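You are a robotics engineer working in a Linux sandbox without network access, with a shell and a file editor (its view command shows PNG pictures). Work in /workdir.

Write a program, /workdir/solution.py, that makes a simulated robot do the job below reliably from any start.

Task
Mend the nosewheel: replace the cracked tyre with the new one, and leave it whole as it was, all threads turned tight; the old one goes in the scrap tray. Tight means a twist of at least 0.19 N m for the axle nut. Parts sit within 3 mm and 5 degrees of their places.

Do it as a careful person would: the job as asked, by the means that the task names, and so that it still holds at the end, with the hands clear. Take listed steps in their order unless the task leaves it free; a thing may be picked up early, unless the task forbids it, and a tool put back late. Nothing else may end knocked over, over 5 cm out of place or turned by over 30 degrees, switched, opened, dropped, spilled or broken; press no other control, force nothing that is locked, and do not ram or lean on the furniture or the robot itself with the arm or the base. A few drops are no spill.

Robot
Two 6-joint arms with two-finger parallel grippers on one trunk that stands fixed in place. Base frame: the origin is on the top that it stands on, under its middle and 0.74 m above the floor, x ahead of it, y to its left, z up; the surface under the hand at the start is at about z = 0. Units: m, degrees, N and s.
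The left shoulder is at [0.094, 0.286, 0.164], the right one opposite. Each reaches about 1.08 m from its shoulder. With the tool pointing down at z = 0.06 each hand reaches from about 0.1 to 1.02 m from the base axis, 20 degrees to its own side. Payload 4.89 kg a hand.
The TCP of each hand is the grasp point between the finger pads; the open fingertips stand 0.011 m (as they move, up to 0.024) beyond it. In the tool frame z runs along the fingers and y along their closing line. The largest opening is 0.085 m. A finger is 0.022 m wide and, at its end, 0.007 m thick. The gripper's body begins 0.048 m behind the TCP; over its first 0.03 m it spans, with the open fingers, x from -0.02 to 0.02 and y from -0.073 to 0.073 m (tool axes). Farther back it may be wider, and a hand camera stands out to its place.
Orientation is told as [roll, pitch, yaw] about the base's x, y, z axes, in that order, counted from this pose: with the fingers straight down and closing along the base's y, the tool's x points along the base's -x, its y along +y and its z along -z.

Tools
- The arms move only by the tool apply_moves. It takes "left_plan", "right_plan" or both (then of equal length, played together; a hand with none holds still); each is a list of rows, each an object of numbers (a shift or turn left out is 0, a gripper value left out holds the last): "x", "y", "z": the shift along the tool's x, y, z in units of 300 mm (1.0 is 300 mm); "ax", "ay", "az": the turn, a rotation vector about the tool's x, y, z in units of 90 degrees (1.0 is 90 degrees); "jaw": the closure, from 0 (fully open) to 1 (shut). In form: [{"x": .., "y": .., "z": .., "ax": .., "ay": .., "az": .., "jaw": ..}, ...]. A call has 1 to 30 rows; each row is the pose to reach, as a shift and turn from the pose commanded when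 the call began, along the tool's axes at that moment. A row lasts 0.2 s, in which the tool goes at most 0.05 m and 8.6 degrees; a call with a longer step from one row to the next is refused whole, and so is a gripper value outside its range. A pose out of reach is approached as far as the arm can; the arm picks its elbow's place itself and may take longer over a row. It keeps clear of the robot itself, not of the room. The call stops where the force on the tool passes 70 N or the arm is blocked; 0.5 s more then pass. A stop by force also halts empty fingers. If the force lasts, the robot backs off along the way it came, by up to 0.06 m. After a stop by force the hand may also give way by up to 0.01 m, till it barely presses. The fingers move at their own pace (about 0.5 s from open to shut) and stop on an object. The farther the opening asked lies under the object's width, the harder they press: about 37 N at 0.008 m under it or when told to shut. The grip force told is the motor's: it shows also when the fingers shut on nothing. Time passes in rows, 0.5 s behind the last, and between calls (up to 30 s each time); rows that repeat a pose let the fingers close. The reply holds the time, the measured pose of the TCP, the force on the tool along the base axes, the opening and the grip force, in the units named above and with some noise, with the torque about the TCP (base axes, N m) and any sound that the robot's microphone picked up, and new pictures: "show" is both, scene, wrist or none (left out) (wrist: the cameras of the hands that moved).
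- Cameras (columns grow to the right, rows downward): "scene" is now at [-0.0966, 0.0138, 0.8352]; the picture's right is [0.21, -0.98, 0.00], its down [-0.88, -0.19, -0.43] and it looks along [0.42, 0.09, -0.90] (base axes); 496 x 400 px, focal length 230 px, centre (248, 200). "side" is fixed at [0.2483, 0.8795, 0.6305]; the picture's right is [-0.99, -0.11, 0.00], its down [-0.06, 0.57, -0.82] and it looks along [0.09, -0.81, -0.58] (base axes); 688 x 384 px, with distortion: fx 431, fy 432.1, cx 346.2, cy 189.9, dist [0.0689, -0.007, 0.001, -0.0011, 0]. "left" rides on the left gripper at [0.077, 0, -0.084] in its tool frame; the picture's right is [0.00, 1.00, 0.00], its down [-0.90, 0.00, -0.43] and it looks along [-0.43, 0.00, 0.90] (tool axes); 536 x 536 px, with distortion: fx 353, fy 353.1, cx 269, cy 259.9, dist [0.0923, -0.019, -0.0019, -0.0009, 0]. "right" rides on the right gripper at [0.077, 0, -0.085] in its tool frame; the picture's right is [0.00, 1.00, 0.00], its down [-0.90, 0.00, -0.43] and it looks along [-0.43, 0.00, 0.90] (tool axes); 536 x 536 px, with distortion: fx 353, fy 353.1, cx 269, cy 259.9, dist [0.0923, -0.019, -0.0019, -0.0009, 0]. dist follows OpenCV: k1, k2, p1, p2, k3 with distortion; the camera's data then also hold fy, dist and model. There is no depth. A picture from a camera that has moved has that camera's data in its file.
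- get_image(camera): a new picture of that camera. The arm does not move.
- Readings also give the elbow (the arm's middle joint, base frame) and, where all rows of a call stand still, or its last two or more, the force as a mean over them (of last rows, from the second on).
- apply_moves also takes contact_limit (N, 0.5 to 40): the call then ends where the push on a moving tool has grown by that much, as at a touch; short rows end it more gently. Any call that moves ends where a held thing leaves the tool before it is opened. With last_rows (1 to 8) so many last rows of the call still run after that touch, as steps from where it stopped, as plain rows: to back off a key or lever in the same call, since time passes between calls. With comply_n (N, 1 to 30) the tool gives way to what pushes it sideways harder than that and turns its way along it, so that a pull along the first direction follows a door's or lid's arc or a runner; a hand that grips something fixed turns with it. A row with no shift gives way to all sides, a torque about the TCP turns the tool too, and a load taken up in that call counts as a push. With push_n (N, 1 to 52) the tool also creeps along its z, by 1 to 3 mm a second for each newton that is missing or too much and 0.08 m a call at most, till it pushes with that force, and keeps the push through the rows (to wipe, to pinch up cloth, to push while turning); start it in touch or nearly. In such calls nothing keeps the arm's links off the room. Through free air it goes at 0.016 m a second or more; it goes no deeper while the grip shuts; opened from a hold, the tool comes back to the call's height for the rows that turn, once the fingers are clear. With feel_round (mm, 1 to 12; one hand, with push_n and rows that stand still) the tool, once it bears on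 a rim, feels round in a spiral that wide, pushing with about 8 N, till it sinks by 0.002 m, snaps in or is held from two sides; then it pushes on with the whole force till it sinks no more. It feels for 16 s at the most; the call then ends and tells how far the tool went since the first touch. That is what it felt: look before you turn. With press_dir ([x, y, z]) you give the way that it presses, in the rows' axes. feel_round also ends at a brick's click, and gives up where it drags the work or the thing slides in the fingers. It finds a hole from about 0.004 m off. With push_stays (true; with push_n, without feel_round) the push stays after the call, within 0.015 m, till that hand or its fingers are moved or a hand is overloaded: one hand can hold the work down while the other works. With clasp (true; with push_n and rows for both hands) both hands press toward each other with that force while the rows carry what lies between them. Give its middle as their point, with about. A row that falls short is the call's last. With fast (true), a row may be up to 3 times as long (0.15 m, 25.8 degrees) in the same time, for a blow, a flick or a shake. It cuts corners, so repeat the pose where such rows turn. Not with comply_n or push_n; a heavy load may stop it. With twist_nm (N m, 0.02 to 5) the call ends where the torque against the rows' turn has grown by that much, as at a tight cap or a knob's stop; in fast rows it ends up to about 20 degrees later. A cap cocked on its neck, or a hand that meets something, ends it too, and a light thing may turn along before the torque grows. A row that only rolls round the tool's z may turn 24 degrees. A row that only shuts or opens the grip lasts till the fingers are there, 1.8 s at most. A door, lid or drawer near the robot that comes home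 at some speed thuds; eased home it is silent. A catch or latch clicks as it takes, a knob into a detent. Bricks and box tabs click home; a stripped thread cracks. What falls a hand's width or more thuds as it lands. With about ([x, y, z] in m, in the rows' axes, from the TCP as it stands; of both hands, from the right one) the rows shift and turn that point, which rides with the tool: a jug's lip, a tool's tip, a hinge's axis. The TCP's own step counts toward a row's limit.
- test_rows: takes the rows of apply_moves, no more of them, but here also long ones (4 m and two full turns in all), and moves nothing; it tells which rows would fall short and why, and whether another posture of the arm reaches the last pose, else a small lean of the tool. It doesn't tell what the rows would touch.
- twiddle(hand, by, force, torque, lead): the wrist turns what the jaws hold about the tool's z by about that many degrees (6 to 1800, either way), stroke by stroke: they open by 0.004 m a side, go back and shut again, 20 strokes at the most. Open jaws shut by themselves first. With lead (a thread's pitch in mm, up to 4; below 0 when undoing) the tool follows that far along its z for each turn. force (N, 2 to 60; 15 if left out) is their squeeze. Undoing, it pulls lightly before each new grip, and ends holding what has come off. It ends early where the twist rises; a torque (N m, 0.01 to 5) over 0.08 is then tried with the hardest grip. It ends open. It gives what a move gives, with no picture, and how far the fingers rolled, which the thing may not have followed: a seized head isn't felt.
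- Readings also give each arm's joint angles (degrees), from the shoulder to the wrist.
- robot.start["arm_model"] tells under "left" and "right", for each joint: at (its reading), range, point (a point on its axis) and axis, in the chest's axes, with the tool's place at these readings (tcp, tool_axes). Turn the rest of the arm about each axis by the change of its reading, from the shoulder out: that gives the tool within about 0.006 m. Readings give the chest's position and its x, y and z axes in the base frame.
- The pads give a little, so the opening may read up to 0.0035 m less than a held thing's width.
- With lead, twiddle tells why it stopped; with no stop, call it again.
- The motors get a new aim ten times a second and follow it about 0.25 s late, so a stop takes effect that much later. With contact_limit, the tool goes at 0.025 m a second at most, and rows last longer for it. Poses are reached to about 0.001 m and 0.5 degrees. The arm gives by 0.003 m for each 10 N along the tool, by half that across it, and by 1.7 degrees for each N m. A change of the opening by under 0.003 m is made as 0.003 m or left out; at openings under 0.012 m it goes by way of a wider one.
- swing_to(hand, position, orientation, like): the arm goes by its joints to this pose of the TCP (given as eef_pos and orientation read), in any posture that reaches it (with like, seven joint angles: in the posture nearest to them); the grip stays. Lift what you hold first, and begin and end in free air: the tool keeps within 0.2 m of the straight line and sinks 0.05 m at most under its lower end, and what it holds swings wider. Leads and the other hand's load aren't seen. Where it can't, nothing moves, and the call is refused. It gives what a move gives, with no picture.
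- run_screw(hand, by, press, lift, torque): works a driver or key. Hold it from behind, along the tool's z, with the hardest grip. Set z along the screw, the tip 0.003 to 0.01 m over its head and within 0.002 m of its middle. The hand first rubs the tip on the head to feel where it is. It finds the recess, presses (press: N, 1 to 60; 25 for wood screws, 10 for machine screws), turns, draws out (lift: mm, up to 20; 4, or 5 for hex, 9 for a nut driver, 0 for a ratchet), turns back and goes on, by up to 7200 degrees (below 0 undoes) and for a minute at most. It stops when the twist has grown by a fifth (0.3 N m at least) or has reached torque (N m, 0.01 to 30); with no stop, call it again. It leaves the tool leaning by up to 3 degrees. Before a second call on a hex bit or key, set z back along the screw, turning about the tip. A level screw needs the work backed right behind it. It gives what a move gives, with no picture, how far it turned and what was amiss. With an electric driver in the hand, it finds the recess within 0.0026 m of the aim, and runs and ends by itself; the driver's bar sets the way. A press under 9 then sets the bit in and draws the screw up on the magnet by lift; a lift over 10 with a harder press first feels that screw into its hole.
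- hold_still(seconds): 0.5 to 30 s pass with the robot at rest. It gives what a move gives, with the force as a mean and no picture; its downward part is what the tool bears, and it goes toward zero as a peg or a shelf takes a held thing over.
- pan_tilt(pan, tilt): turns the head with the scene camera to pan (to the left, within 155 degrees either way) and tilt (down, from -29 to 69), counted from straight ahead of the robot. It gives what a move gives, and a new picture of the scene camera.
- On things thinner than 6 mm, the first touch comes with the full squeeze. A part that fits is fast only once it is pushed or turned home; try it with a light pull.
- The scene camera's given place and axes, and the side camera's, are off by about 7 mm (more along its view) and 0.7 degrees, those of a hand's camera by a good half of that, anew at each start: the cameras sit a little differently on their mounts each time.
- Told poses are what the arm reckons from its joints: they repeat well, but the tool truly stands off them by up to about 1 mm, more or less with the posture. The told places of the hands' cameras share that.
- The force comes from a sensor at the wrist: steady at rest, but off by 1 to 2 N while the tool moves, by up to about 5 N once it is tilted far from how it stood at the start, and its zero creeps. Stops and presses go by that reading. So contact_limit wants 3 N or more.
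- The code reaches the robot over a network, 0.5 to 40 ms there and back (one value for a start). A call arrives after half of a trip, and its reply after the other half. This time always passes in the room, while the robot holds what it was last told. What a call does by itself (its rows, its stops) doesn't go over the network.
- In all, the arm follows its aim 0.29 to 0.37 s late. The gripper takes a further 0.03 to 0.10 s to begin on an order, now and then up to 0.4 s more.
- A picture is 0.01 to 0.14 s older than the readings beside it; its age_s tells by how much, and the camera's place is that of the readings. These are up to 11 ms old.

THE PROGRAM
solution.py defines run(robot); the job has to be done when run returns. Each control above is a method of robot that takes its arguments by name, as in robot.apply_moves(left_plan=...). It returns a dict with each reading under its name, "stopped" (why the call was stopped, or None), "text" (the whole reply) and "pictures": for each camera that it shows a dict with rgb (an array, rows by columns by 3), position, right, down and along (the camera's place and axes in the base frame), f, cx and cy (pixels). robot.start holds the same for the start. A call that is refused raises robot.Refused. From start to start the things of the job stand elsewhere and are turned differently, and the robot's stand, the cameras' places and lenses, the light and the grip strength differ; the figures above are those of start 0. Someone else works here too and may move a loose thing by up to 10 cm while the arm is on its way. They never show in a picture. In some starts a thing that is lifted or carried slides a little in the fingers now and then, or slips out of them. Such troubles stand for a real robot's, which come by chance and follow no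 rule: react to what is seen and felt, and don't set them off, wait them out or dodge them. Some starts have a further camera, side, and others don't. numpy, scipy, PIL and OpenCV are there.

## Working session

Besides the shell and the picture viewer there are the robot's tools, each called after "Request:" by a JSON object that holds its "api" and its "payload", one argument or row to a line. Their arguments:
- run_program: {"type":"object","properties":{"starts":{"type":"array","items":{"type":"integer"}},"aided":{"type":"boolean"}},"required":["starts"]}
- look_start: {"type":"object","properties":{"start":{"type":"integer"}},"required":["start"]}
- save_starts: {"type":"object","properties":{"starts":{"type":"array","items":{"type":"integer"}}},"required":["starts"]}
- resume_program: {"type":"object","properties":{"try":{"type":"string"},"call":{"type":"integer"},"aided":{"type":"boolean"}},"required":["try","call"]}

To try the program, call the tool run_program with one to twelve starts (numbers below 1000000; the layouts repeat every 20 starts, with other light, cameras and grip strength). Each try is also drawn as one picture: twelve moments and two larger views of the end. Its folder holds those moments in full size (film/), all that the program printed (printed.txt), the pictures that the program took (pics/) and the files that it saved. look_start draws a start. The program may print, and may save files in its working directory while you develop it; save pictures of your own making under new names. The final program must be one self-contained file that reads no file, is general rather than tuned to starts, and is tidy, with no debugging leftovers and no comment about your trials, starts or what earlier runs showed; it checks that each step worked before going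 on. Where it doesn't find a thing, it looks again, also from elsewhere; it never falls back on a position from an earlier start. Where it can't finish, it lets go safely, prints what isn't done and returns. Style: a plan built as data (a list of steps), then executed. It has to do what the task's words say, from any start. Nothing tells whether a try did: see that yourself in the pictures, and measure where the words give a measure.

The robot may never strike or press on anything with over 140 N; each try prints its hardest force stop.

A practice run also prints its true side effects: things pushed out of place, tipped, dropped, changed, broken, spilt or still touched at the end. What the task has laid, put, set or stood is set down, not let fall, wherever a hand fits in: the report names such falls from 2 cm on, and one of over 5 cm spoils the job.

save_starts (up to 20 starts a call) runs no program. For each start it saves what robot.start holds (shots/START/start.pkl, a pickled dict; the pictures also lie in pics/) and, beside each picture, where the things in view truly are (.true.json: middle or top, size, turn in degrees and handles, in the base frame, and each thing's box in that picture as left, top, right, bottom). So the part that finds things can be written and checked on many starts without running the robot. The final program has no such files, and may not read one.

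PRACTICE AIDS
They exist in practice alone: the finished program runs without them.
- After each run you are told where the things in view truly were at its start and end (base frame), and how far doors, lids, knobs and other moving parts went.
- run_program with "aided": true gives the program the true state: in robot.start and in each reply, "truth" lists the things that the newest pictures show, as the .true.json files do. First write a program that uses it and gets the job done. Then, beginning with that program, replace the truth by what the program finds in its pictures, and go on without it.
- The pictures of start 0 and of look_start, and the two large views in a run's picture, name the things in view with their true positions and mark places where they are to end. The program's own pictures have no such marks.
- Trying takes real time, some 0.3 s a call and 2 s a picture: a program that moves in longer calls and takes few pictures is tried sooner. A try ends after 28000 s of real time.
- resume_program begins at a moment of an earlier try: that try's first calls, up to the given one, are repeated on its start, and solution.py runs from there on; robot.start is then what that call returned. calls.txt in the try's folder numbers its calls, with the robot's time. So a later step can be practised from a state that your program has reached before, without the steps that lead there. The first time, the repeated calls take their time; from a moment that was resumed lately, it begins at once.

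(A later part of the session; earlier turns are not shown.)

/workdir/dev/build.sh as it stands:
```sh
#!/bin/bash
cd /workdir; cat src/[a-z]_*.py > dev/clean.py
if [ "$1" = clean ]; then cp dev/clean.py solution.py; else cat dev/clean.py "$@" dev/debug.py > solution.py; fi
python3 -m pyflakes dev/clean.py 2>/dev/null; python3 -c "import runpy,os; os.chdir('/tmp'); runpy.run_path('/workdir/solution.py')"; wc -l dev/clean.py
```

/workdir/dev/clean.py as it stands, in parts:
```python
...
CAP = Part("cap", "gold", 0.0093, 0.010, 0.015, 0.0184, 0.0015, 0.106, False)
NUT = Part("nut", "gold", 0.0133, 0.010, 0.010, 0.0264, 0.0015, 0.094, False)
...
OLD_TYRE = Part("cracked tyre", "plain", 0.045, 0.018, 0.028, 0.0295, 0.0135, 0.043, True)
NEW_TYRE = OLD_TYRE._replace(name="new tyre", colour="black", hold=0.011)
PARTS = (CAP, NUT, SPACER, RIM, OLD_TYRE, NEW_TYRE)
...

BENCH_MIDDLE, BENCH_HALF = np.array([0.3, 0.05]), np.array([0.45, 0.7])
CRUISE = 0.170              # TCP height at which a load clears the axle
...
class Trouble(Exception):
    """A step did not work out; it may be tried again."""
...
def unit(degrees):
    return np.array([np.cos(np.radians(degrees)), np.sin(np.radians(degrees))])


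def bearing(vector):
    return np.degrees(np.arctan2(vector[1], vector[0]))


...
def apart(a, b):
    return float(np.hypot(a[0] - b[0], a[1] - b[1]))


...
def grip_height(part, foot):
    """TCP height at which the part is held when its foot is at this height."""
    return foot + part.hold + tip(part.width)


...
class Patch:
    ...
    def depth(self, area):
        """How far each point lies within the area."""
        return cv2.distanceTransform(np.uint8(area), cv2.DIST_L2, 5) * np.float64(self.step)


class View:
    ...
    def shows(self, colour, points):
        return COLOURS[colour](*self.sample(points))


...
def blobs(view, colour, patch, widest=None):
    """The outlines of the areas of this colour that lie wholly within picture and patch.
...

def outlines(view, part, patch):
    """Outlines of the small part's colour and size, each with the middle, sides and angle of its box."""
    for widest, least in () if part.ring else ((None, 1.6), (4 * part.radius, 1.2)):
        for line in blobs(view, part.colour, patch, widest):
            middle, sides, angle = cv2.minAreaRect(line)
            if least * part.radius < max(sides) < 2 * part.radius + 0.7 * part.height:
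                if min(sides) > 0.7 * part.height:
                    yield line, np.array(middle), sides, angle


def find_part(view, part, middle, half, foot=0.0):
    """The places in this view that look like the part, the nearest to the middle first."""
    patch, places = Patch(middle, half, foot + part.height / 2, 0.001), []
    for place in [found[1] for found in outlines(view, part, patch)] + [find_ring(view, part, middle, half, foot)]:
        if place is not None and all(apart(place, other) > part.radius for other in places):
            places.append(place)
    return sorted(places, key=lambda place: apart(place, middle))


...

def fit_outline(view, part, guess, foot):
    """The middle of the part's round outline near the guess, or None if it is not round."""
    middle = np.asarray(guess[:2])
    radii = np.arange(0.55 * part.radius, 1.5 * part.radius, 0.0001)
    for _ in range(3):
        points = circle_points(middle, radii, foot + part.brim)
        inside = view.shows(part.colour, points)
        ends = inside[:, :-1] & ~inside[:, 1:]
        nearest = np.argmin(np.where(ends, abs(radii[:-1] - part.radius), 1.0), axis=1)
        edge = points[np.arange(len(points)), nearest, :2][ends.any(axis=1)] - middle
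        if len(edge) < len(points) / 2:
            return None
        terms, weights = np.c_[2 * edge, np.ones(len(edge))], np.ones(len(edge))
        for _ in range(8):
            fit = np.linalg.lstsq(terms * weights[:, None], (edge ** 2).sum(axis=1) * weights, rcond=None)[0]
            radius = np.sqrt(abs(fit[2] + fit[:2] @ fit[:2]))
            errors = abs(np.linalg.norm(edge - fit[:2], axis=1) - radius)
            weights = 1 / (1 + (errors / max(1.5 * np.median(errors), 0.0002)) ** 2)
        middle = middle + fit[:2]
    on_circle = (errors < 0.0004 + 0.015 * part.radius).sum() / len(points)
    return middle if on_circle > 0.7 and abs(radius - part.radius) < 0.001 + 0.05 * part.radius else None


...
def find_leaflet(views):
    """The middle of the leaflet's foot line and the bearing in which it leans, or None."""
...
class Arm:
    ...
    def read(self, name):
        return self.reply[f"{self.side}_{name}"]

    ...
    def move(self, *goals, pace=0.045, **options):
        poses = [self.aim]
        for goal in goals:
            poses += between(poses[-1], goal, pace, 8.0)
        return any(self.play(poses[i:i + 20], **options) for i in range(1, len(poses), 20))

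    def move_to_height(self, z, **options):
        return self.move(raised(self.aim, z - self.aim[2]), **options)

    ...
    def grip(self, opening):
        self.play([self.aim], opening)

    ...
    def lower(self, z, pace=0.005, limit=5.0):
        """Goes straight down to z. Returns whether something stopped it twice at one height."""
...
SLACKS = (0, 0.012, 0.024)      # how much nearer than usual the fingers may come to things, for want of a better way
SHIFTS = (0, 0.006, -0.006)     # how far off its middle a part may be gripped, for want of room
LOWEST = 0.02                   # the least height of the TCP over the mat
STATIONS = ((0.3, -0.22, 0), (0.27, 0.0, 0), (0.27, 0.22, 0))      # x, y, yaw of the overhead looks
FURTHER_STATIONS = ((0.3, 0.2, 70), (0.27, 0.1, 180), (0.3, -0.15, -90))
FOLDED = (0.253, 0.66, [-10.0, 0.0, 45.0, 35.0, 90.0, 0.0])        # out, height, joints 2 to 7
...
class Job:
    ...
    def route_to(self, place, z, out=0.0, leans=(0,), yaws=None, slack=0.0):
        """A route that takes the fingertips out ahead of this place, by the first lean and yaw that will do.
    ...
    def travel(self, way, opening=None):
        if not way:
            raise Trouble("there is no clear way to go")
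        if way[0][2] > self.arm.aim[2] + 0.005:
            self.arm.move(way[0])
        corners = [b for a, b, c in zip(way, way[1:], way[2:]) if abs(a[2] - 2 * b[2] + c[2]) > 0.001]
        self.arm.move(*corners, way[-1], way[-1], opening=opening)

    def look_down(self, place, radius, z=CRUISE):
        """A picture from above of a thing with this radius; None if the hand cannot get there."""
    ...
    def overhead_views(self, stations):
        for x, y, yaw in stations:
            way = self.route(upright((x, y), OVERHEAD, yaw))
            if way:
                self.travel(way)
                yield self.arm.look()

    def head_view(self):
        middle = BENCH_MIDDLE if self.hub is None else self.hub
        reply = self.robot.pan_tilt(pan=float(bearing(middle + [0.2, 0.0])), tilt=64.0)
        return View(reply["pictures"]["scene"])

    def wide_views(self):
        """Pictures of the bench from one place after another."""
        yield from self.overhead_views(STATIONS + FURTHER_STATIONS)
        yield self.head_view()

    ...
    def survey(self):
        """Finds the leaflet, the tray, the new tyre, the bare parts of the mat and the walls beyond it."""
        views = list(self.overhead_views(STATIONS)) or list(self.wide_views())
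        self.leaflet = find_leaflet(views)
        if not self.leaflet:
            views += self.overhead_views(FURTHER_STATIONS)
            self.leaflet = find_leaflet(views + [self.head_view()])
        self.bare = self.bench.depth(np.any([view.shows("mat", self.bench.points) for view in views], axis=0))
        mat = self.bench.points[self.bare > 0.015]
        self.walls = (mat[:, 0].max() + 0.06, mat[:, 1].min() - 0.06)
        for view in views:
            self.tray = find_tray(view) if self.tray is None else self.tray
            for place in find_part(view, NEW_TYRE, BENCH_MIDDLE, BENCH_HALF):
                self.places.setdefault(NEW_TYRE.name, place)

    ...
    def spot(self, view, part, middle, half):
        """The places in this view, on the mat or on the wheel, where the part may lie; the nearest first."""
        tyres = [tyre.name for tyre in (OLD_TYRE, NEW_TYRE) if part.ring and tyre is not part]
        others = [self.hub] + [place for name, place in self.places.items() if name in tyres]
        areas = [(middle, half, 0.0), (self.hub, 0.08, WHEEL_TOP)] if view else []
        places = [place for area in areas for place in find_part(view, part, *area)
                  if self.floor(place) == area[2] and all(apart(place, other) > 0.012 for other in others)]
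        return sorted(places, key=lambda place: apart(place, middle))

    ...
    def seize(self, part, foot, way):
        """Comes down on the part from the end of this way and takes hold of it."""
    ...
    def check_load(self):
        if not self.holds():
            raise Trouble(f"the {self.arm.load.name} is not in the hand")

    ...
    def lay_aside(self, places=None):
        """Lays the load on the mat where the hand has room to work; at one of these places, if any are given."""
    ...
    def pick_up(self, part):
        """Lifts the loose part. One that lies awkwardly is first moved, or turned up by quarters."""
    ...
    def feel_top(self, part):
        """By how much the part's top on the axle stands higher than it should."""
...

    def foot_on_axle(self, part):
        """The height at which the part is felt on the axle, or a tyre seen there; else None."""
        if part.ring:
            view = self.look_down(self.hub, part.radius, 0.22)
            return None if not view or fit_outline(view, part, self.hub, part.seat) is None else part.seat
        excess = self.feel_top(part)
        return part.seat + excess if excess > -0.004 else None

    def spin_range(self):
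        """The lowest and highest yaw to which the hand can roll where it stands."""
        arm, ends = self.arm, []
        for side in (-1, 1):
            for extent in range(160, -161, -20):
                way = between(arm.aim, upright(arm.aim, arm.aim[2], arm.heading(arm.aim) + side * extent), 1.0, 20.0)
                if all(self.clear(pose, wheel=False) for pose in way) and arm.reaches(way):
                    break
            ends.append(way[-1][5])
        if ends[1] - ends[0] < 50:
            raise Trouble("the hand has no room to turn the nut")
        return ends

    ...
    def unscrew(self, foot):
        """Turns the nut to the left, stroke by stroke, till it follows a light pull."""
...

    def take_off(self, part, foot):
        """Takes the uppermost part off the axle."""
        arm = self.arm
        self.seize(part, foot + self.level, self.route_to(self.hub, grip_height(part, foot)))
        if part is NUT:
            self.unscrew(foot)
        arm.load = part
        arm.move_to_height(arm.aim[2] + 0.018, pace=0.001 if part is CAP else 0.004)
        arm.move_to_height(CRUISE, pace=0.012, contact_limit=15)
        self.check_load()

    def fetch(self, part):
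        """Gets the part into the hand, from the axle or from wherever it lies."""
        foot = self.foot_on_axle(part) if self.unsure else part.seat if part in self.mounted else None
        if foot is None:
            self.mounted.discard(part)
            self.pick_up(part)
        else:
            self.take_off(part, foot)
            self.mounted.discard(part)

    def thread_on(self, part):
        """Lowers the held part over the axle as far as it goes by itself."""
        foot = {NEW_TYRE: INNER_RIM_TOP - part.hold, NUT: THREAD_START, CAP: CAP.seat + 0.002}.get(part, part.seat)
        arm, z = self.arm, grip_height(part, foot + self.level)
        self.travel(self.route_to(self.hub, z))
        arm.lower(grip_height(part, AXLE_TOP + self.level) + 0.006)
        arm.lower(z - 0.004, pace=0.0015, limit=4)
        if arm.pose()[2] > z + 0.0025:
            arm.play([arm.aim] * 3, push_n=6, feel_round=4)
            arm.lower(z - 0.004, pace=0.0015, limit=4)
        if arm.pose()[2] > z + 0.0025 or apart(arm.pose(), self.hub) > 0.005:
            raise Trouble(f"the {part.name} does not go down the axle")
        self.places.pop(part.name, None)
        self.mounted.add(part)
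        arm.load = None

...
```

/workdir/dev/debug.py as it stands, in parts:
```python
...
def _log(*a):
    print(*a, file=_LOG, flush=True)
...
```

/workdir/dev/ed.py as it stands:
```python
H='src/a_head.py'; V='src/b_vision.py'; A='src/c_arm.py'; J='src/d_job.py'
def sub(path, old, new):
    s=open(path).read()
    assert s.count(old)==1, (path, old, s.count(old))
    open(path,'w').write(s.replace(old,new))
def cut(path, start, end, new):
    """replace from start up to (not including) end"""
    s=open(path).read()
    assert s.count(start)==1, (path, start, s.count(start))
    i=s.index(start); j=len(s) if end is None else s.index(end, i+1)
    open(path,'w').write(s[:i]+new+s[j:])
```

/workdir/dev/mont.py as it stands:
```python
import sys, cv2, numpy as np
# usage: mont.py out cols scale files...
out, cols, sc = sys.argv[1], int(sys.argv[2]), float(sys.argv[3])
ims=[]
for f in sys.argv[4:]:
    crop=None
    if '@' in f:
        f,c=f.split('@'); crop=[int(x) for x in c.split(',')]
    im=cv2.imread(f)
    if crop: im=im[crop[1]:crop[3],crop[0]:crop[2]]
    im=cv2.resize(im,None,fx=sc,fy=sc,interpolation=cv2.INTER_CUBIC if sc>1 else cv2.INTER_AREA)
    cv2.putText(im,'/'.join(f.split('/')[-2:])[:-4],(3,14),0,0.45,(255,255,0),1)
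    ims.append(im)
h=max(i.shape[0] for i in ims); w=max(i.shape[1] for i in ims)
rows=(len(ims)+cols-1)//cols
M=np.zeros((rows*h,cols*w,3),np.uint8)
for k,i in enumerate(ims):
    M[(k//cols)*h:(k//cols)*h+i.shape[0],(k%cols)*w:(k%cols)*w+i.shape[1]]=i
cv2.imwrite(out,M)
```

View /tmp/m.png

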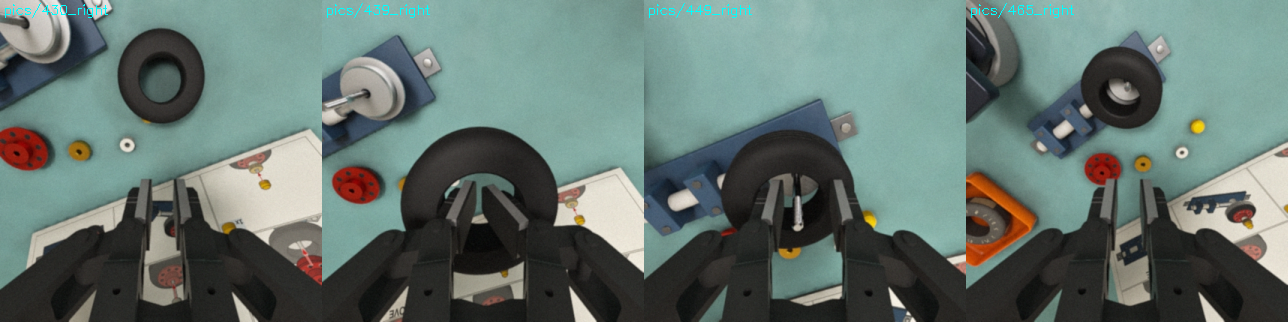

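```bash
cd /workdir && cat > /tmp/e3.py <<'EOF'
exec(open('dev/ed.py').read())
sub(H,'BENCH_MIDDLE, BENCH_HALF = np.array([0.3, 0.05]), np.array([0.45, 0.7])','BENCH_MIDDLE, BENCH_HALF = np.array([0.3, 0.08]), np.array([0.45, 0.8])')
cut(V,'def outlines(view, part, patch):','def find_part(view','''def outlines(view, part, patch):
    """Outlines of the small part's colour and size, each with the middle, sides and angle of its box."""
    if part.ring:
        return
    lines = [(line, 1.6) for line in blobs(view, part.colour, patch)]
    if part.colour == "plain":
        lines += [(line, 1.2) for line in blobs(view, part.colour, patch, 4 * part.radius)]
    for line, least in lines:
        middle, sides, angle = cv2.minAreaRect(line)
        if least * part.radius < max(sides) < 2 * part.radius + 0.7 * part.height and min(sides) > 0.7 * part.height:
            yield line, np.array(middle), sides, angle


''')
sub(V,'''def fit_outline(view, part, guess, foot):
    """The middle of the part's round outline near the guess, or None if it is not round."""
''','''def fit_outline(view, part, guess, foot, leeway=1):
    """The middle of the part's round outline near the guess, or None if it is not round."""
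''')
sub(V,'''    on_circle = (errors < 0.0004 + 0.015 * part.radius).sum() / len(points)
    return middle if on_circle > 0.7 and abs(radius - part.radius) < 0.001 + 0.05 * part.radius else None
''','''    on_circle = (errors < leeway * (0.0004 + 0.015 * part.radius)).sum() / len(points)
    return middle if on_circle > 0.7 and abs(radius - part.radius) < leeway * (0.001 + 0.05 * part.radius) else None
''')
sub(J,'FURTHER_STATIONS = ((0.3, 0.2, 70), (0.27, 0.1, 180), (0.3, -0.15, -90))','FURTHER_STATIONS = ((0.3, 0.6, 0), (0.3, 0.2, 70), (0.27, 0.1, 180), (0.3, -0.15, -90))')
cut(J,'        views = list(self.overhead_views(STATIONS)) or','        mat = self.bench.points[self.bare','''        views = list(self.overhead_views(STATIONS)) or list(self.wide_views())
        from_afar = self.head_view()
        self.leaflet = find_leaflet(views)
        if not self.leaflet:
            views += self.overhead_views(FURTHER_STATIONS)
            self.leaflet = find_leaflet(views + [from_afar])
        self.bare = np.maximum(self.bench.depth(np.any([view.shows("mat", self.bench.points) for view in views], 0)),
                               self.bench.depth(from_afar.shows("mat", self.bench.points)) - 0.03)
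''')
sub(J,'''        tyres = [tyre.name for tyre in (OLD_TYRE, NEW_TYRE) if part.ring and tyre is not part]
        others = [self.hub] + [place for name, place in self.places.items() if name in tyres]
''','''        alike = [other.name for other in PARTS if other.ring == part.ring and other is not part]
        others = [self.hub] + [place for name, place in self.places.items() if name in alike]
''')
cut(J,'    def foot_on_axle(self, part):','    def spin_range(self):','''    def place_on_axle(self, part):
        """Where the middle of the part's foot is felt on the axle, or that of a tyre seen round it; else None."""
        if part.ring:
            view = self.look_down(self.hub, part.radius, 0.22)
            middle = view and fit_outline(view, part, self.hub, part.seat, leeway=3)
            return None if middle is None or apart(middle, self.hub) > 0.025 else np.r_[middle, part.seat]
        excess = self.feel_top(part)
        return np.r_[self.hub, part.seat + excess] if excess > -0.004 else None

''')
cut(J,'    def take_off(self, part, foot):','    def thread_on(self, part):','''    def take_off(self, part, place):
        """Takes the uppermost part off the axle. A tyre that hangs askew is laid down and gripped afresh."""
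        arm, foot = self.arm, place[2]
        askew, side = apart(place, self.hub) > ASKEW, bearing(place[:2] - self.hub)
        if askew:
            way = self.route_to(place[:2], grip_height(part, foot), yaws=[side, side + 180], slack=SLACKS[-1])
        else:
            way = self.route_to(self.hub, grip_height(part, foot))
        self.seize(part, foot + self.level, way)
        if part is NUT:
            self.unscrew(foot)
        arm.load = part
        arm.move_to_height(arm.aim[2] + 0.018, pace=0.001 if part is CAP else 0.004)
        arm.move_to_height(CRUISE, pace=0.012, contact_limit=15)
        self.check_load()
        if askew:
            self.lay_aside()
            self.pick_up(part)

    def fetch(self, part):
        """Gets the part into the hand, from the axle or from wherever it lies."""
        place = np.r_[self.hub, part.seat] if part in self.mounted else None
        if self.unsure:
            place = self.place_on_axle(part)
        if place is None:
            self.mounted.discard(part)
            self.pick_up(part)
        else:
            self.take_off(part, place)
            self.mounted.discard(part)

''')
sub(J,'''        foot = self.foot_on_axle(part)
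        if foot is None or abs(foot - part.seat) > (0.0008 if part is CAP else 0.0015):
''','''        place, margin = self.place_on_axle(part), 0.0008 if part is CAP else 0.0015
        if place is None or apart(place, self.hub) > ASKEW or abs(place[2] - part.seat) > margin:
''')
sub(J,'''LOWEST = 0.02                   #''','''ASKEW = 0.004                   # a tyre that is farther off the axle than this is not in its seat
LOWEST = 0.02                   #''')
EOF
python3 /tmp/e3.py && cat > dev/x_askew.py <<'EOF'


# staging: each tyre is let go over the axle, off its middle
_rng = np.random.default_rng()
_thread_on, _count = Job.thread_on, {'n': 0}
def _askew(self):
    a = _rng.uniform(-1, 1) * 60 + 180 * _rng.integers(2); arm = self.arm
    self.travel(self.route_to(self.hub, 0.1)); arm.lower(_rng.uniform(0.1, 0.13))
    goal = arm.aim.copy(); goal[:2] += _rng.uniform(0.009, 0.016) * unit(goal[5] + a / 4 + 180 * _rng.integers(2)); arm.move(goal, pace=0.004)
    arm.grip(0.014); _log('=== ASKEW', arm.load.name); raise Trouble('ASKEW')
def _thread(self, part):
    if part is NEW_TYRE and _count['n'] < 3:
        _count['n'] += 1; _askew(self)
    return _thread_on(self, part)
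Job.thread_on = _thread
_take_off = Job.take_off
def _take(self, part, place):
    _take_off(self, part, place)
    if part is OLD_TYRE and _count.setdefault('o', 0) < 2:
        _count['o'] += 1; _askew(self)
Job.take_off = _take
PLAN = PLAN[:12]
EOF
dev/build.sh dev/x_askew.py; awk 'length>120' dev/clean.py; grep -c foot_on_axle dev/clean.py
```

```text
1211 dev/clean.py
0
```

Request:
{"api": "run_program", "payload": {
  "starts": [412,405,402,416],
  "aided": true
}}

```text
start 412: the program ran to its end; ended at 750 s after 604 calls; force stops 0; side effects: none; picture: runs/035_start412/film.png
truly, at the start (base frame, m): tyre middle [0.141, 0.267, 0.014], turned 50.0 degrees; outer rim middle [0.14, 0.13, 0.07], turned -90.0 degrees; axle nut middle [0.14, 0.13, 0.099], turned -90.0 degrees; axle cap middle [0.14, 0.13, 0.113], turned -90.0 degrees; cracked tyre middle [0.14, 0.13, 0.057], turned -90.0 degrees; scrap tray top [0.17, -0.22, 0.004], turned -90.0 degrees; duct tape middle [0.59, 0.58, 0.024], turned -78.0 degrees; leaflet middle [0.451, 0.125, 0.133], turned -93.0 degrees
truly, at the end (base frame, m): tyre middle [0.141, 0.13, 0.057], turned 49.0 degrees; outer rim middle [0.14, 0.13, 0.071], turned -91.0 degrees; axle spacer middle [0.219, 0.045, 0.005], turned -118.0 degrees; axle nut middle [0.255, 0.116, 0.005], turned -16.0 degrees; axle cap middle [0.234, 0.195, 0.008], turned -94.0 degrees; cracked tyre middle [0.172, -0.223, 0.018], turned -70.0 degrees; scrap tray top [0.172, -0.216, 0.004], turned -90.0 degrees
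While trying to put the cracked tyre into the tray: ASKEW.
While trying to put the cracked tyre into the tray: ASKEW.
While trying to fit the new tyre: ASKEW.
While trying to fit the new tyre: ASKEW.
While trying to fit the new tyre: ASKEW.
The nosewheel is mended.

start 405: the program ran to its end; ended at 747 s after 514 calls; force stops 0; side effects: none; picture: runs/035_start405/film.png
truly, at the start (base frame, m): tyre middle [0.112, 0.262, 0.014], turned 124.0 degrees; outer rim middle [0.24, 0.23, 0.07], turned -90.0 degrees; axle nut middle [0.24, 0.23, 0.099], turned -90.0 degrees; axle cap middle [0.24, 0.23, 0.113], turned -90.0 degrees; cracked tyre middle [0.24, 0.23, 0.057], turned -90.0 degrees; scrap tray top [0.27, -0.12, 0.004], turned -90.0 degrees; leaflet middle [0.511, 0.25, 0.133], turned -93.0 degrees; scrap tray middle [0.27, -0.12, 0.015], turned -90.0 degrees
truly, at the end (base frame, m): tyre middle [0.24, 0.23, 0.057], turned 109.0 degrees; outer rim middle [0.24, 0.23, 0.071], turned -129.0 degrees; axle nut middle [0.355, 0.23, 0.005], turned -13.0 degrees; axle cap middle [0.336, 0.166, 0.008], turned -85.0 degrees; cracked tyre middle [0.272, -0.121, 0.018], turned -94.0 degrees; scrap tray top [0.27, -0.12, 0.004], turned -90.0 degrees; scrap tray middle [0.27, -0.12, 0.015], turned -90.0 degrees
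While trying to put the cracked tyre into the tray: ASKEW.
While trying to put the cracked tyre into the tray: ASKEW.
While trying to fit the new tyre: the new tyre is not in the hand.
While trying to fit the new tyre: ASKEW.
While trying to fit the new tyre: ASKEW.
While trying to fit the new tyre: ASKEW.
While trying to fit the outer rim: stopped in row 1 (right hand): the held thing left the tool; the commanded pose is now the measured one.
The nosewheel is mended.

start 402: the program ran to its end; ended at 667 s after 473 calls; force stops 0; side effects: none; picture: runs/035_start402/film.png
truly, at the start (base frame, m): tyre middle [0.156, 0.201, 0.014], turned -95.0 degrees; outer rim middle [0.24, -0.02, 0.07], turned -90.0 degrees; axle spacer middle [0.24, -0.02, 0.089], turned -90.0 degrees; axle nut middle [0.24, -0.02, 0.099], turned -90.0 degrees; axle cap middle [0.24, -0.02, 0.113], turned -90.0 degrees; cracked tyre middle [0.24, -0.02, 0.057], turned -90.0 degrees; leaflet middle [0.569, -0.19, 0.133], turned -79.0 degrees; stubby screwdriver middle [0.69, -0.66, 0.017], turned -110.0 degrees; scrap tray middle [0.27, -0.37, 0.015], turned -90.0 degrees
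truly, at the end (base frame, m): tyre middle [0.24, -0.02, 0.057], turned -87.0 degrees; outer rim middle [0.24, -0.02, 0.071], turned -105.0 degrees; axle spacer middle [0.356, -0.02, 0.005], turned -101.0 degrees; axle nut middle [0.305, 0.075, 0.005], turned -10.0 degrees; axle cap middle [0.241, 0.096, 0.008], turned -51.0 degrees; cracked tyre middle [0.272, -0.371, 0.018], turned -160.0 degrees; scrap tray top [0.272, -0.366, 0.004], turned -90.0 degrees; leaflet middle [0.569, -0.19, 0.133], turned -79.0 degrees
While trying to put the cracked tyre into the tray: ASKEW.
While trying to put the cracked tyre into the tray: ASKEW.
While trying to fit the new tyre: ASKEW.
While trying to fit the new tyre: ASKEW.
While trying to fit the new tyre: ASKEW.
The nosewheel is mended.

start 416: the program ran to its end; ended at 714 s after 575 calls; force stops 0; side effects: none; picture: runs/035_start416/film.png
truly, at the start (base frame, m): tyre middle [0.243, 0.104, 0.014], turned -54.0 degrees; outer rim middle [0.14, 0.23, 0.07], turned -90.0 degrees; axle nut middle [0.14, 0.23, 0.099], turned -90.0 degrees; axle cap middle [0.14, 0.23, 0.113], turned -90.0 degrees; cracked tyre middle [0.14, 0.23, 0.057], turned -90.0 degrees; scrap tray top [0.17, -0.12, 0.004], turned -90.0 degrees; leaflet middle [0.453, 0.142, 0.133], turned -85.0 degrees; scrap tray middle [0.17, -0.12, 0.015], turned -90.0 degrees
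truly, at the end (base frame, m): tyre middle [0.139, 0.23, 0.057], turned -91.0 degrees; outer rim middle [0.14, 0.23, 0.071], turned -101.0 degrees; axle nut middle [0.249, 0.196, 0.005], turned -121.0 degrees; axle cap middle [0.249, 0.266, 0.008], turned -82.0 degrees; cracked tyre middle [0.171, -0.122, 0.018], turned -172.0 degrees; scrap tray top [0.166, -0.112, 0.004], turned -90.0 degrees
While trying to unscrew the nut: stopped in row 5 (right hand): the held thing left the tool; the commanded pose is now the measured one.
While trying to put the cracked tyre into the tray: ASKEW.
While trying to put the cracked tyre into the tray: ASKEW.
While trying to fit the new tyre: ASKEW.
While trying to fit the new tyre: ASKEW.
While trying to fit the new tyre: ASKEW.
The nosewheel is mended.
```

```bash
cd /workdir && python3 - <<'EOF'
import re,glob
for f in sorted(glob.glob('runs/035_*/log.txt')):
    L=open(f).read().split('\n'); print(f[5:17])
    for i,l in enumerate(L):
        if l.startswith('<place_on_axle') or (l.startswith('>pick_up') and L[i-1].strip().startswith('#') and 'PIC' in L[i-1]):
            p=[x for x in L[max(0,i-3):i] if 'PIC' in x]
            if not p: continue
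            t=[x for x in L[max(0,i-6):i] if x.startswith('>place_on')]
            if not t or 'tyre' not in t[-1]: continue
            name='cracked tyre' if 'cracked' in t[-1] else '(?<!cracked )tyre'
            m=re.search(name+r'\[([^\]]*)\]t(\d+)',p[-1])
            F=[max(abs(float(v)) for v in re.search(r'F\[([^\]]*)\]',x)[1].split()) for x in L[i:i+14] if 'F[' in x]
            print('  ',t[-1][16:],'true',m and m.groups(),'seen',l[14:] if l[0]=='<' else None,'Fmax',max(F or [0]))
EOF
```

```text
035_start402
   cracked tyre true ('230 -13 64', '25') seen  [230.3 -13.7 43.0] Fmax 6.1
   cracked tyre true ('233 -15 65', '19') seen  [233.3 -16.5 43.0] Fmax 3.3
   new tyre true ('240 -20 57', '0') seen  [239.6 -20.0 43.0] Fmax 1.3
   new tyre true ('237 -27 65', '19') seen  [236.7 -25.8 43.0] Fmax 1.5
   new tyre true ('240 -20 57', '0') seen  [239.9 -19.9 43.0] Fmax 1.2
   new tyre true ('240 -20 57', '0') seen  [240.3 -19.9 43.0] Fmax 0.4
035_start405
   cracked tyre true ('233 227 65', '19') seen  [233.3 228.3 43.0] Fmax 3.8
   cracked tyre true ('248 228 65', '19') seen  [245.2 228.3 43.0] Fmax 5.1
   new tyre true ('15 243 14', '0') seen None Fmax 0.5
   new tyre true ('247 236 65', '20') seen  [246.4 234.9 43.0] Fmax 1.2
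   new tyre true ('241 230 57', '0') seen  [240.1 229.8 43.0] Fmax 2.2
   new tyre true ('248 226 65', '20') seen  [247.1 225.5 43.0] Fmax 2.8
   new tyre true ('240 230 57', '0') seen  [240.0 229.9 43.0] Fmax 0.4
035_start412
   cracked tyre true ('141 139 65', '20') seen  [142.3 136.7 43.0] Fmax 3.5
   cracked tyre true ('140 130 57', '0') seen  [140.5 129.8 43.0] Fmax 4.7
   new tyre true ('140 143 64', '25') seen  [140.9 141.4 43.0] Fmax 2.0
   new tyre true ('140 143 64', '25') seen  [140.6 141.5 43.0] Fmax 1.9
   new tyre true ('137 139 65', '21') seen  [137.6 138.5 43.0] Fmax 1.7
   new tyre true ('141 130 57', '0') seen  [141.2 129.5 43.0] Fmax 0.9
035_start416
   cracked tyre true ('128 228 64', '23') seen  [130.5 229.2 43.0] Fmax 5.0
   cracked tyre true ('127 227 64', '24') seen  [129.7 228.5 43.0] Fmax 5.8
   new tyre true ('138 238 65', '19') seen  [139.3 237.9 43.0] Fmax 1.7
   new tyre true ('140 230 57', '0') seen  [140.6 230.4 43.0] Fmax 2.1
   new tyre true ('140 231 57', '0') seen  [140.4 230.9 43.0] Fmax 2.1
   new tyre true ('139 230 57', '0') seen  [139.9 230.4 43.0] Fmax 1.0
```

```bash
cd /workdir && dev/build.sh clean && cp -r src /tmp/src_v4 && python3 - <<'EOF'
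import ast,builtins,re
s=open('solution.py').read(); t=ast.parse(s)
loads={n.id for n in ast.walk(t) if isinstance(n,ast.Name) and isinstance(n.ctx,ast.Load)}
stores={n.id for n in ast.walk(t) if isinstance(n,ast.Name) and isinstance(n.ctx,ast.Store)}|{n.name for n in ast.walk(t) if isinstance(n,(ast.FunctionDef,ast.ClassDef))}|{n.arg for n in ast.walk(t) if isinstance(n,ast.arg)}|{(a.asname or a.name) for n in ast.walk(t) if isinstance(n,(ast.Import,ast.ImportFrom)) for a in n.names}|{n.name for n in ast.walk(t) if isinstance(n,ast.ExceptHandler)}
attrs={n.attr for n in ast.walk(t) if isinstance(n,ast.Attribute)}
print('undefined',loads-stores-set(dir(builtins))); print('unused',stores-loads-attrs)
defs={n.name for n in ast.walk(t) if isinstance(n,ast.FunctionDef)}|{n.attr for n in ast.walk(t) if isinstance(n,ast.Attribute) and isinstance(n.ctx,ast.Store)}
print('bad attr',{n.attr for n in ast.walk(t) if isinstance(n,ast.Attribute) and ast.unparse(n.value) in('self','arm','self.arm','self.left','job','Job')}-defs)
print(re.findall(r'open\(|truth|_log|TODO',s))
EOF
md5sum solution.py
```

```text
1211 dev/clean.py
undefined set()
unused {None, '_', '__init__', 'run'}
bad attr set()
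[]
60ff5042af7ade89965d01d12354b486  solution.py
```

Request:
{"api": "run_program", "payload": {
  "starts": [3012,3013,3014,3015,3016,3017,3018,3019,3020,3021,3022,3023]
}}

```text
start 3012: the program ran to its end; ended at 610 s after 428 calls; force stops 0; side effects: none; picture: runs/036_start3012/film.png
truly, at the start (base frame, m): tyre middle [0.141, 0.267, 0.014], turned 50.0 degrees; outer rim middle [0.14, 0.13, 0.07], turned -90.0 degrees; axle spacer middle [0.14, 0.13, 0.089], turned -90.0 degrees; axle nut middle [0.14, 0.13, 0.099], turned -90.0 degrees; axle cap middle [0.14, 0.13, 0.113], turned -90.0 degrees; cracked tyre middle [0.14, 0.13, 0.057], turned -90.0 degrees; scrap tray top [0.17, -0.22, 0.004], turned -90.0 degrees; leaflet middle [0.451, 0.125, 0.133], turned -93.0 degrees
truly, at the end (base frame, m): tyre middle [0.14, 0.13, 0.057], turned 47.0 degrees; outer rim middle [0.14, 0.13, 0.07], turned -75.0 degrees; axle spacer middle [0.14, 0.13, 0.089], turned -135.0 degrees; axle nut middle [0.14, 0.13, 0.099], turned -10.0 degrees; axle cap middle [0.14, 0.13, 0.113], turned -88.0 degrees; cracked tyre middle [0.175, -0.219, 0.018], turned -12.0 degrees; scrap tray top [0.174, -0.221, 0.004], turned -90.0 degrees
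The nosewheel is mended.

start 3013: the program ran to its end; ended at 654 s after 417 calls; force stops 0; side effects: none; picture: runs/036_start3013/film.png
truly, at the start (base frame, m): tyre middle [0.35, 0.258, 0.014], turned -32.0 degrees; outer rim middle [0.24, 0.18, 0.07], turned -90.0 degrees; axle nut middle [0.24, 0.18, 0.099], turned -90.0 degrees; axle cap middle [0.24, 0.18, 0.113], turned -90.0 degrees; cracked tyre middle [0.24, 0.18, 0.057], turned -90.0 degrees; scrap tray top [0.27, -0.17, 0.004], turned -90.0 degrees; leaflet middle [0.546, 0.124, 0.133], turned -89.0 degrees; duct tape middle [0.69, 0.63, 0.024], turned -78.0 degrees; scrap tray middle [0.27, -0.17, 0.015], turned -90.0 degrees
truly, at the end (base frame, m): tyre middle [0.239, 0.18, 0.057], turned -28.0 degrees; outer rim middle [0.24, 0.18, 0.07], turned -60.0 degrees; axle nut middle [0.24, 0.18, 0.099], turned -55.0 degrees; axle cap middle [0.24, 0.18, 0.113], turned -60.0 degrees; cracked tyre middle [0.271, -0.17, 0.018], turned -96.0 degrees; scrap tray top [0.27, -0.17, 0.004], turned -90.0 degrees; scrap tray middle [0.27, -0.17, 0.015], turned -90.0 degrees
While trying to unscrew the nut: stopped in row 19 (right hand): the held thing left the tool; the commanded pose is now the measured one.
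While trying to put the cracked tyre into the tray: the cracked tyre is not in the hand.
The nosewheel is mended.

start 3014: the program ran to its end; ended at 642 s after 455 calls; force stops 0; side effects: none; picture: runs/036_start3014/film.png
truly, at the start (base frame, m): tyre middle [0.179, 0.266, 0.014], turned -2.0 degrees; outer rim middle [0.14, 0.13, 0.07], turned -90.0 degrees; axle nut middle [0.14, 0.13, 0.099], turned -90.0 degrees; axle cap middle [0.14, 0.13, 0.113], turned -90.0 degrees; cracked tyre middle [0.14, 0.13, 0.057], turned -90.0 degrees; scrap tray top [0.17, -0.22, 0.004], turned -90.0 degrees; leaflet middle [0.46, 0.075, 0.133], turned -83.0 degrees; duct tape middle [0.59, 0.58, 0.024], turned -78.0 degrees
truly, at the end (base frame, m): tyre middle [0.141, 0.13, 0.057], turned -3.0 degrees; outer rim middle [0.14, 0.13, 0.07], turned -119.0 degrees; axle nut middle [0.14, 0.13, 0.099], turned -40.0 degrees; axle cap middle [0.14, 0.13, 0.113], turned -77.0 degrees; cracked tyre middle [0.175, -0.218, 0.018], turned -12.0 degrees; scrap tray top [0.174, -0.221, 0.004], turned -90.0 degrees
While trying to press the cap on: the fingers did not close on the cap.
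The nosewheel is mended.

start 3015: the program ran to its end; ended at 593 s after 383 calls; force stops 0; side effects: none; picture: runs/036_start3015/film.png
truly, at the start (base frame, m): tyre middle [0.274, 0.384, 0.014], turned 25.0 degrees; outer rim middle [0.24, 0.18, 0.07], turned -90.0 degrees; axle nut middle [0.24, 0.18, 0.099], turned -90.0 degrees; axle cap middle [0.24, 0.18, 0.113], turned -90.0 degrees; cracked tyre middle [0.24, 0.18, 0.057], turned -90.0 degrees; scrap tray top [0.27, -0.17, 0.004], turned -90.0 degrees; leaflet middle [0.561, 0.046, 0.133], turned -93.0 degrees; scrap tray middle [0.27, -0.17, 0.015], turned -90.0 degrees; duct tape middle [0.69, 0.63, 0.024], turned -78.0 degrees
truly, at the end (base frame, m): tyre middle [0.24, 0.179, 0.057], turned 21.0 degrees; outer rim middle [0.24, 0.18, 0.07], turned -90.0 degrees; axle nut middle [0.24, 0.18, 0.099], turned -13.0 degrees; axle cap middle [0.24, 0.18, 0.113], turned -91.0 degrees; cracked tyre middle [0.268, -0.17, 0.018], turned -96.0 degrees; scrap tray top [0.27, -0.17, 0.004], turned -90.0 degrees; scrap tray middle [0.27, -0.17, 0.015], turned -90.0 degrees
The nosewheel is mended.

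start 3016: the program ran to its end; ended at 625 s after 409 calls; force stops 0; side effects: none; picture: runs/036_start3016/film.png
truly, at the start (base frame, m): tyre middle [0.243, 0.104, 0.014], turned -54.0 degrees; outer rim middle [0.14, 0.23, 0.07], turned -90.0 degrees; axle nut middle [0.14, 0.23, 0.099], turned -90.0 degrees; axle cap middle [0.14, 0.23, 0.113], turned -90.0 degrees; cracked tyre middle [0.14, 0.23, 0.057], turned -90.0 degrees; scrap tray top [0.17, -0.12, 0.004], turned -90.0 degrees; leaflet middle [0.453, 0.142, 0.133], turned -85.0 degrees; scrap tray middle [0.17, -0.12, 0.015], turned -90.0 degrees
truly, at the end (base frame, m): tyre middle [0.14, 0.23, 0.057], turned -55.0 degrees; outer rim middle [0.14, 0.23, 0.07], turned -90.0 degrees; axle nut middle [0.14, 0.23, 0.099], turned -16.0 degrees; axle cap middle [0.14, 0.23, 0.113], turned -91.0 degrees; cracked tyre middle [0.176, -0.113, 0.018], turned -176.0 degrees; scrap tray top [0.17, -0.115, 0.004], turned -90.0 degrees
The nosewheel is mended.

start 3017: the program ran to its end; ended at 688 s after 455 calls; force stops 0; side effects: none; picture: runs/036_start3017/film.png
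truly, at the start (base frame, m): tyre middle [0.214, 0.463, 0.014], turned -74.0 degrees; outer rim middle [0.24, 0.23, 0.07], turned -90.0 degrees; axle nut middle [0.24, 0.23, 0.099], turned -90.0 degrees; axle cap middle [0.24, 0.23, 0.113], turned -90.0 degrees; cracked tyre middle [0.24, 0.23, 0.057], turned -90.0 degrees; scrap tray top [0.27, -0.12, 0.004], turned -90.0 degrees; leaflet middle [0.505, 0.193, 0.133], turned -106.0 degrees; scrap tray middle [0.27, -0.12, 0.015], turned -90.0 degrees
truly, at the end (base frame, m): tyre middle [0.24, 0.23, 0.057], turned -83.0 degrees; outer rim middle [0.24, 0.23, 0.07], turned -113.0 degrees; axle nut middle [0.24, 0.23, 0.099], turned -45.0 degrees; axle cap middle [0.24, 0.23, 0.113], turned -89.0 degrees; cracked tyre middle [0.272, -0.121, 0.018], turned -90.0 degrees; scrap tray top [0.27, -0.12, 0.004], turned -90.0 degrees; scrap tray middle [0.27, -0.12, 0.015], turned -90.0 degrees
While trying to fit the outer rim: stopped in row 3 (right hand): the held thing left the tool; the commanded pose is now the measured one.
While trying to fit the outer rim: the fingers did not close on the outer rim.
The nosewheel is mended.

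start 3018: the program ran to its end; ended at 604 s after 416 calls; force stops 0; side effects: none; picture: runs/036_start3018/film.png
truly, at the start (base frame, m): tyre middle [0.226, 0.245, 0.014], turned 68.0 degrees; outer rim middle [0.19, 0.08, 0.07], turned -90.0 degrees; axle nut middle [0.19, 0.08, 0.099], turned -90.0 degrees; axle cap middle [0.19, 0.08, 0.113], turned -90.0 degrees; cracked tyre middle [0.19, 0.08, 0.057], turned -90.0 degrees; scrap tray top [0.22, -0.27, 0.004], turned -90.0 degrees; leaflet middle [0.468, 0.099, 0.133], turned -110.0 degrees
truly, at the end (base frame, m): tyre middle [0.19, 0.08, 0.057], turned 65.0 degrees; outer rim middle [0.19, 0.08, 0.07], turned -90.0 degrees; axle nut middle [0.19, 0.08, 0.099], turned -153.0 degrees; axle cap middle [0.19, 0.08, 0.113], turned 28.0 degrees; cracked tyre middle [0.222, -0.271, 0.018], turned -85.0 degrees; scrap tray top [0.225, -0.269, 0.004], turned -90.0 degrees; scrap tray middle [0.225, -0.269, 0.015], turned -90.0 degrees
The nosewheel is mended.

start 3019: the program ran to its end; ended at 640 s after 422 calls; force stops 0; side effects: none; picture: runs/036_start3019/film.png
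truly, at the start (base frame, m): tyre middle [0.286, 0.35, 0.014], turned -27.0 degrees; outer rim middle [0.19, 0.23, 0.07], turned -90.0 degrees; axle nut middle [0.19, 0.23, 0.099], turned -90.0 degrees; axle cap middle [0.19, 0.23, 0.113], turned -90.0 degrees; cracked tyre middle [0.19, 0.23, 0.057], turned -90.0 degrees; scrap tray top [0.22, -0.12, 0.004], turned -90.0 degrees; leaflet middle [0.535, 0.075, 0.133], turned -99.0 degrees; duct tape middle [0.64, 0.68, 0.024], turned -78.0 degrees
truly, at the end (base frame, m): tyre middle [0.19, 0.23, 0.057], turned -24.0 degrees; outer rim middle [0.19, 0.23, 0.07], turned -86.0 degrees; axle nut middle [0.19, 0.23, 0.099], turned 2.0 degrees; axle cap middle [0.19, 0.23, 0.113], turned -73.0 degrees; cracked tyre middle [0.22, -0.12, 0.018], turned -88.0 degrees; scrap tray top [0.22, -0.12, 0.004], turned -90.0 degrees
While trying to fit the outer rim: stopped in row 3 (right hand): the held thing left the tool; the commanded pose is now the measured one.
While trying to fit the outer rim: stopped in row 11 (right hand): the held thing left the tool; the commanded pose is now the measured one.
The nosewheel is mended.

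start 3020: the program ran to its end; ended at 589 s after 379 calls; force stops 0; side effects: none; picture: runs/036_start3020/film.png
truly, at the start (base frame, m): tyre middle [0.316, 0.383, 0.014], turned 31.0 degrees; outer rim middle [0.24, 0.18, 0.07], turned -90.0 degrees; axle nut middle [0.24, 0.18, 0.099], turned -90.0 degrees; axle cap middle [0.24, 0.18, 0.113], turned -90.0 degrees; cracked tyre middle [0.24, 0.18, 0.057], turned -90.0 degrees; scrap tray top [0.27, -0.17, 0.004], turned -90.0 degrees; leaflet middle [0.589, 0.102, 0.133], turned -108.0 degrees; duct tape middle [0.69, 0.63, 0.024], turned -78.0 degrees; scrap tray middle [0.27, -0.17, 0.015], turned -90.0 degrees
truly, at the end (base frame, m): tyre middle [0.24, 0.18, 0.057], turned 31.0 degrees; outer rim middle [0.24, 0.18, 0.07], turned 150.0 degrees; axle nut middle [0.24, 0.18, 0.099], turned -29.0 degrees; axle cap middle [0.24, 0.18, 0.113], turned -61.0 degrees; cracked tyre middle [0.272, -0.17, 0.018], turned -104.0 degrees; scrap tray top [0.27, -0.17, 0.004], turned -90.0 degrees; scrap tray middle [0.27, -0.17, 0.015], turned -90.0 degrees
The nosewheel is mended.

start 3021: the program ran to its end; ended at 638 s after 430 calls; force stops 0; side effects: none; picture: runs/036_start3021/film.png
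truly, at the start (base frame, m): tyre middle [0.255, 0.4, 0.014], turned -91.0 degrees; outer rim middle [0.24, 0.18, 0.07], turned -90.0 degrees; axle nut middle [0.24, 0.18, 0.099], turned -90.0 degrees; axle cap middle [0.24, 0.18, 0.113], turned -90.0 degrees; cracked tyre middle [0.24, 0.18, 0.057], turned -90.0 degrees; scrap tray top [0.27, -0.17, 0.004], turned -90.0 degrees; leaflet middle [0.551, 0.153, 0.133], turned -96.0 degrees; duct tape middle [0.69, 0.63, 0.024], turned -78.0 degrees; scrap tray middle [0.27, -0.17, 0.015], turned -90.0 degrees
truly, at the end (base frame, m): tyre middle [0.24, 0.18, 0.057], turned -91.0 degrees; outer rim middle [0.24, 0.18, 0.07], turned -90.0 degrees; axle nut middle [0.24, 0.18, 0.099], turned -28.0 degrees; axle cap middle [0.24, 0.18, 0.113], turned -121.0 degrees; cracked tyre middle [0.272, -0.173, 0.018], turned -96.0 degrees; scrap tray top [0.27, -0.17, 0.004], turned -90.0 degrees; scrap tray middle [0.27, -0.17, 0.015], turned -90.0 degrees
While trying to fit the new tyre: the new tyre is not in the hand.
The nosewheel is mended.

start 3022: the program ran to its end; ended at 610 s after 417 calls; force stops 0; side effects: none; picture: runs/036_start3022/film.png
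truly, at the start (base frame, m): tyre middle [0.156, 0.201, 0.014], turned -95.0 degrees; outer rim middle [0.24, -0.02, 0.07], turned -90.0 degrees; axle nut middle [0.24, -0.02, 0.099], turned -90.0 degrees; axle cap middle [0.24, -0.02, 0.113], turned -90.0 degrees; cracked tyre middle [0.24, -0.02, 0.057], turned -90.0 degrees; scrap tray top [0.27, -0.37, 0.004], turned -90.0 degrees; leaflet middle [0.569, -0.19, 0.133], turned -79.0 degrees; stubby screwdriver middle [0.69, -0.66, 0.017], turned -110.0 degrees
truly, at the end (base frame, m): tyre middle [0.24, -0.02, 0.057], turned -101.0 degrees; outer rim middle [0.24, -0.02, 0.07], turned -89.0 degrees; axle nut middle [0.24, -0.02, 0.099], turned -47.0 degrees; axle cap middle [0.24, -0.02, 0.113], turned -45.0 degrees; cracked tyre middle [0.271, -0.372, 0.018], turned -164.0 degrees; scrap tray top [0.272, -0.366, 0.004], turned -90.0 degrees; leaflet middle [0.569, -0.19, 0.133], turned -79.0 degrees
The nosewheel is mended.

start 3023: the program ran to its end; ended at 617 s after 390 calls; force stops 0; side effects: none; picture: runs/036_start3023/film.png
truly, at the start (base frame, m): tyre middle [0.367, 0.219, 0.014], turned -69.0 degrees; outer rim middle [0.24, 0.23, 0.07], turned -90.0 degrees; axle nut middle [0.24, 0.23, 0.099], turned -90.0 degrees; axle cap middle [0.24, 0.23, 0.113], turned -90.0 degrees; cracked tyre middle [0.24, 0.23, 0.057], turned -90.0 degrees; scrap tray top [0.27, -0.12, 0.004], turned -90.0 degrees; leaflet middle [0.587, 0.084, 0.133], turned -92.0 degrees; scrap tray middle [0.27, -0.12, 0.015], turned -90.0 degrees
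truly, at the end (base frame, m): tyre middle [0.24, 0.23, 0.057], turned -75.0 degrees; outer rim middle [0.24, 0.23, 0.07], turned -45.0 degrees; axle nut middle [0.24, 0.23, 0.099], turned -147.0 degrees; axle cap middle [0.24, 0.23, 0.113], turned -60.0 degrees; cracked tyre middle [0.269, -0.123, 0.018], turned -90.0 degrees; scrap tray top [0.27, -0.12, 0.004], turned -90.0 degrees; scrap tray middle [0.27, -0.12, 0.015], turned -90.0 degrees
The nosewheel is mended.
```

```bash
cd /workdir && P=runs/036_start3013/pics; ls $P | grep right.png | tr '\n' ' '; python3 dev/mont.py /tmp/m.png 5 0.48 $(ls $P/*_right.png | sed -n 11,20p); grep -B12 -A3 "^!scrap the cracked tyre is not in the hand" runs/034_start316/log.txt | sed 's/inner rim[^t]*t0//; s/outer rim.*cracked/cracked/' | cut -c1-150
```

```text
000_right.png 015_right.png 018_right.png 021_right.png 025_right.png 029_right.png 032_right.png 036_right.png 164_right.png 219_right.png 228_right.png 229_right.png 233_right.png 236_right.png 244_right.png 248_right.png 258_right.png 262_right.png 270_right.png 284_right.png 287_right.png 316_right.png 344_right.png 426_right.png 465_right.png <locate_tray 
>fetch  cracked tyre
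>take_off  cracked tyre 0.0430
>seize  cracked tyre 0.0427 ([270.0 100.0 440.0],[260.7 109.3 414.3],[251.5 118.7 388.6],[242.2 128.0 362.9])
   #223 r t342.0 p[140.2 230.7 169.1] o[0.0 0.0 176.3] F[-0.1 -0.7 -0.2] Mz0.0 w13.7 g0   
   #224 r t346.3 p[140.6 230.9 81.4] o[0.0 0.0 176.3] F[-0.4 -1.8 5.6] Mz-0.01 w13.7 g0 conta=7  
   #225 r t352.4 p[140.6 230.8 81.3] o[0.0 0.0 176.3] F[0.0 -0.5 0.6] Mz0.0 w30.2 g0   
   #226 r t354.1 p[140.7 230.8 97.6] o[0.0 0.0 176.3] F[0.3 -0.4 -1.1] Mz-0.01 w30.2 g0   
   #227 r t357.6 p[140.6 230.0 169.8] o[0.0 0.0 176.3] F[0.1 -0.5 -0.4] Mz-0.02 w29.9 g0 conta=15  
   #228 PIC 16  tyre[243 104 14]t0 cracked tyre[140 230 57]t0 scrap tray[170 -120 15]t0
!take_off the cracked tyre is not in the hand
!fetch the cracked tyre is not in the hand
!scrap the cracked tyre is not in the hand
>free_hand 
   #229 PIC 17  tyre[243 104 14]t0 cracked tyre[140 230 57]t0 scrap tray[170 -120 15]t0
   #230 r t358.8 p[140.6 230.0 169.8] o[0.0 0.0 176.3] F[0.0 -0.4 -0.5] Mz-0.01 w14.0 g0   
```

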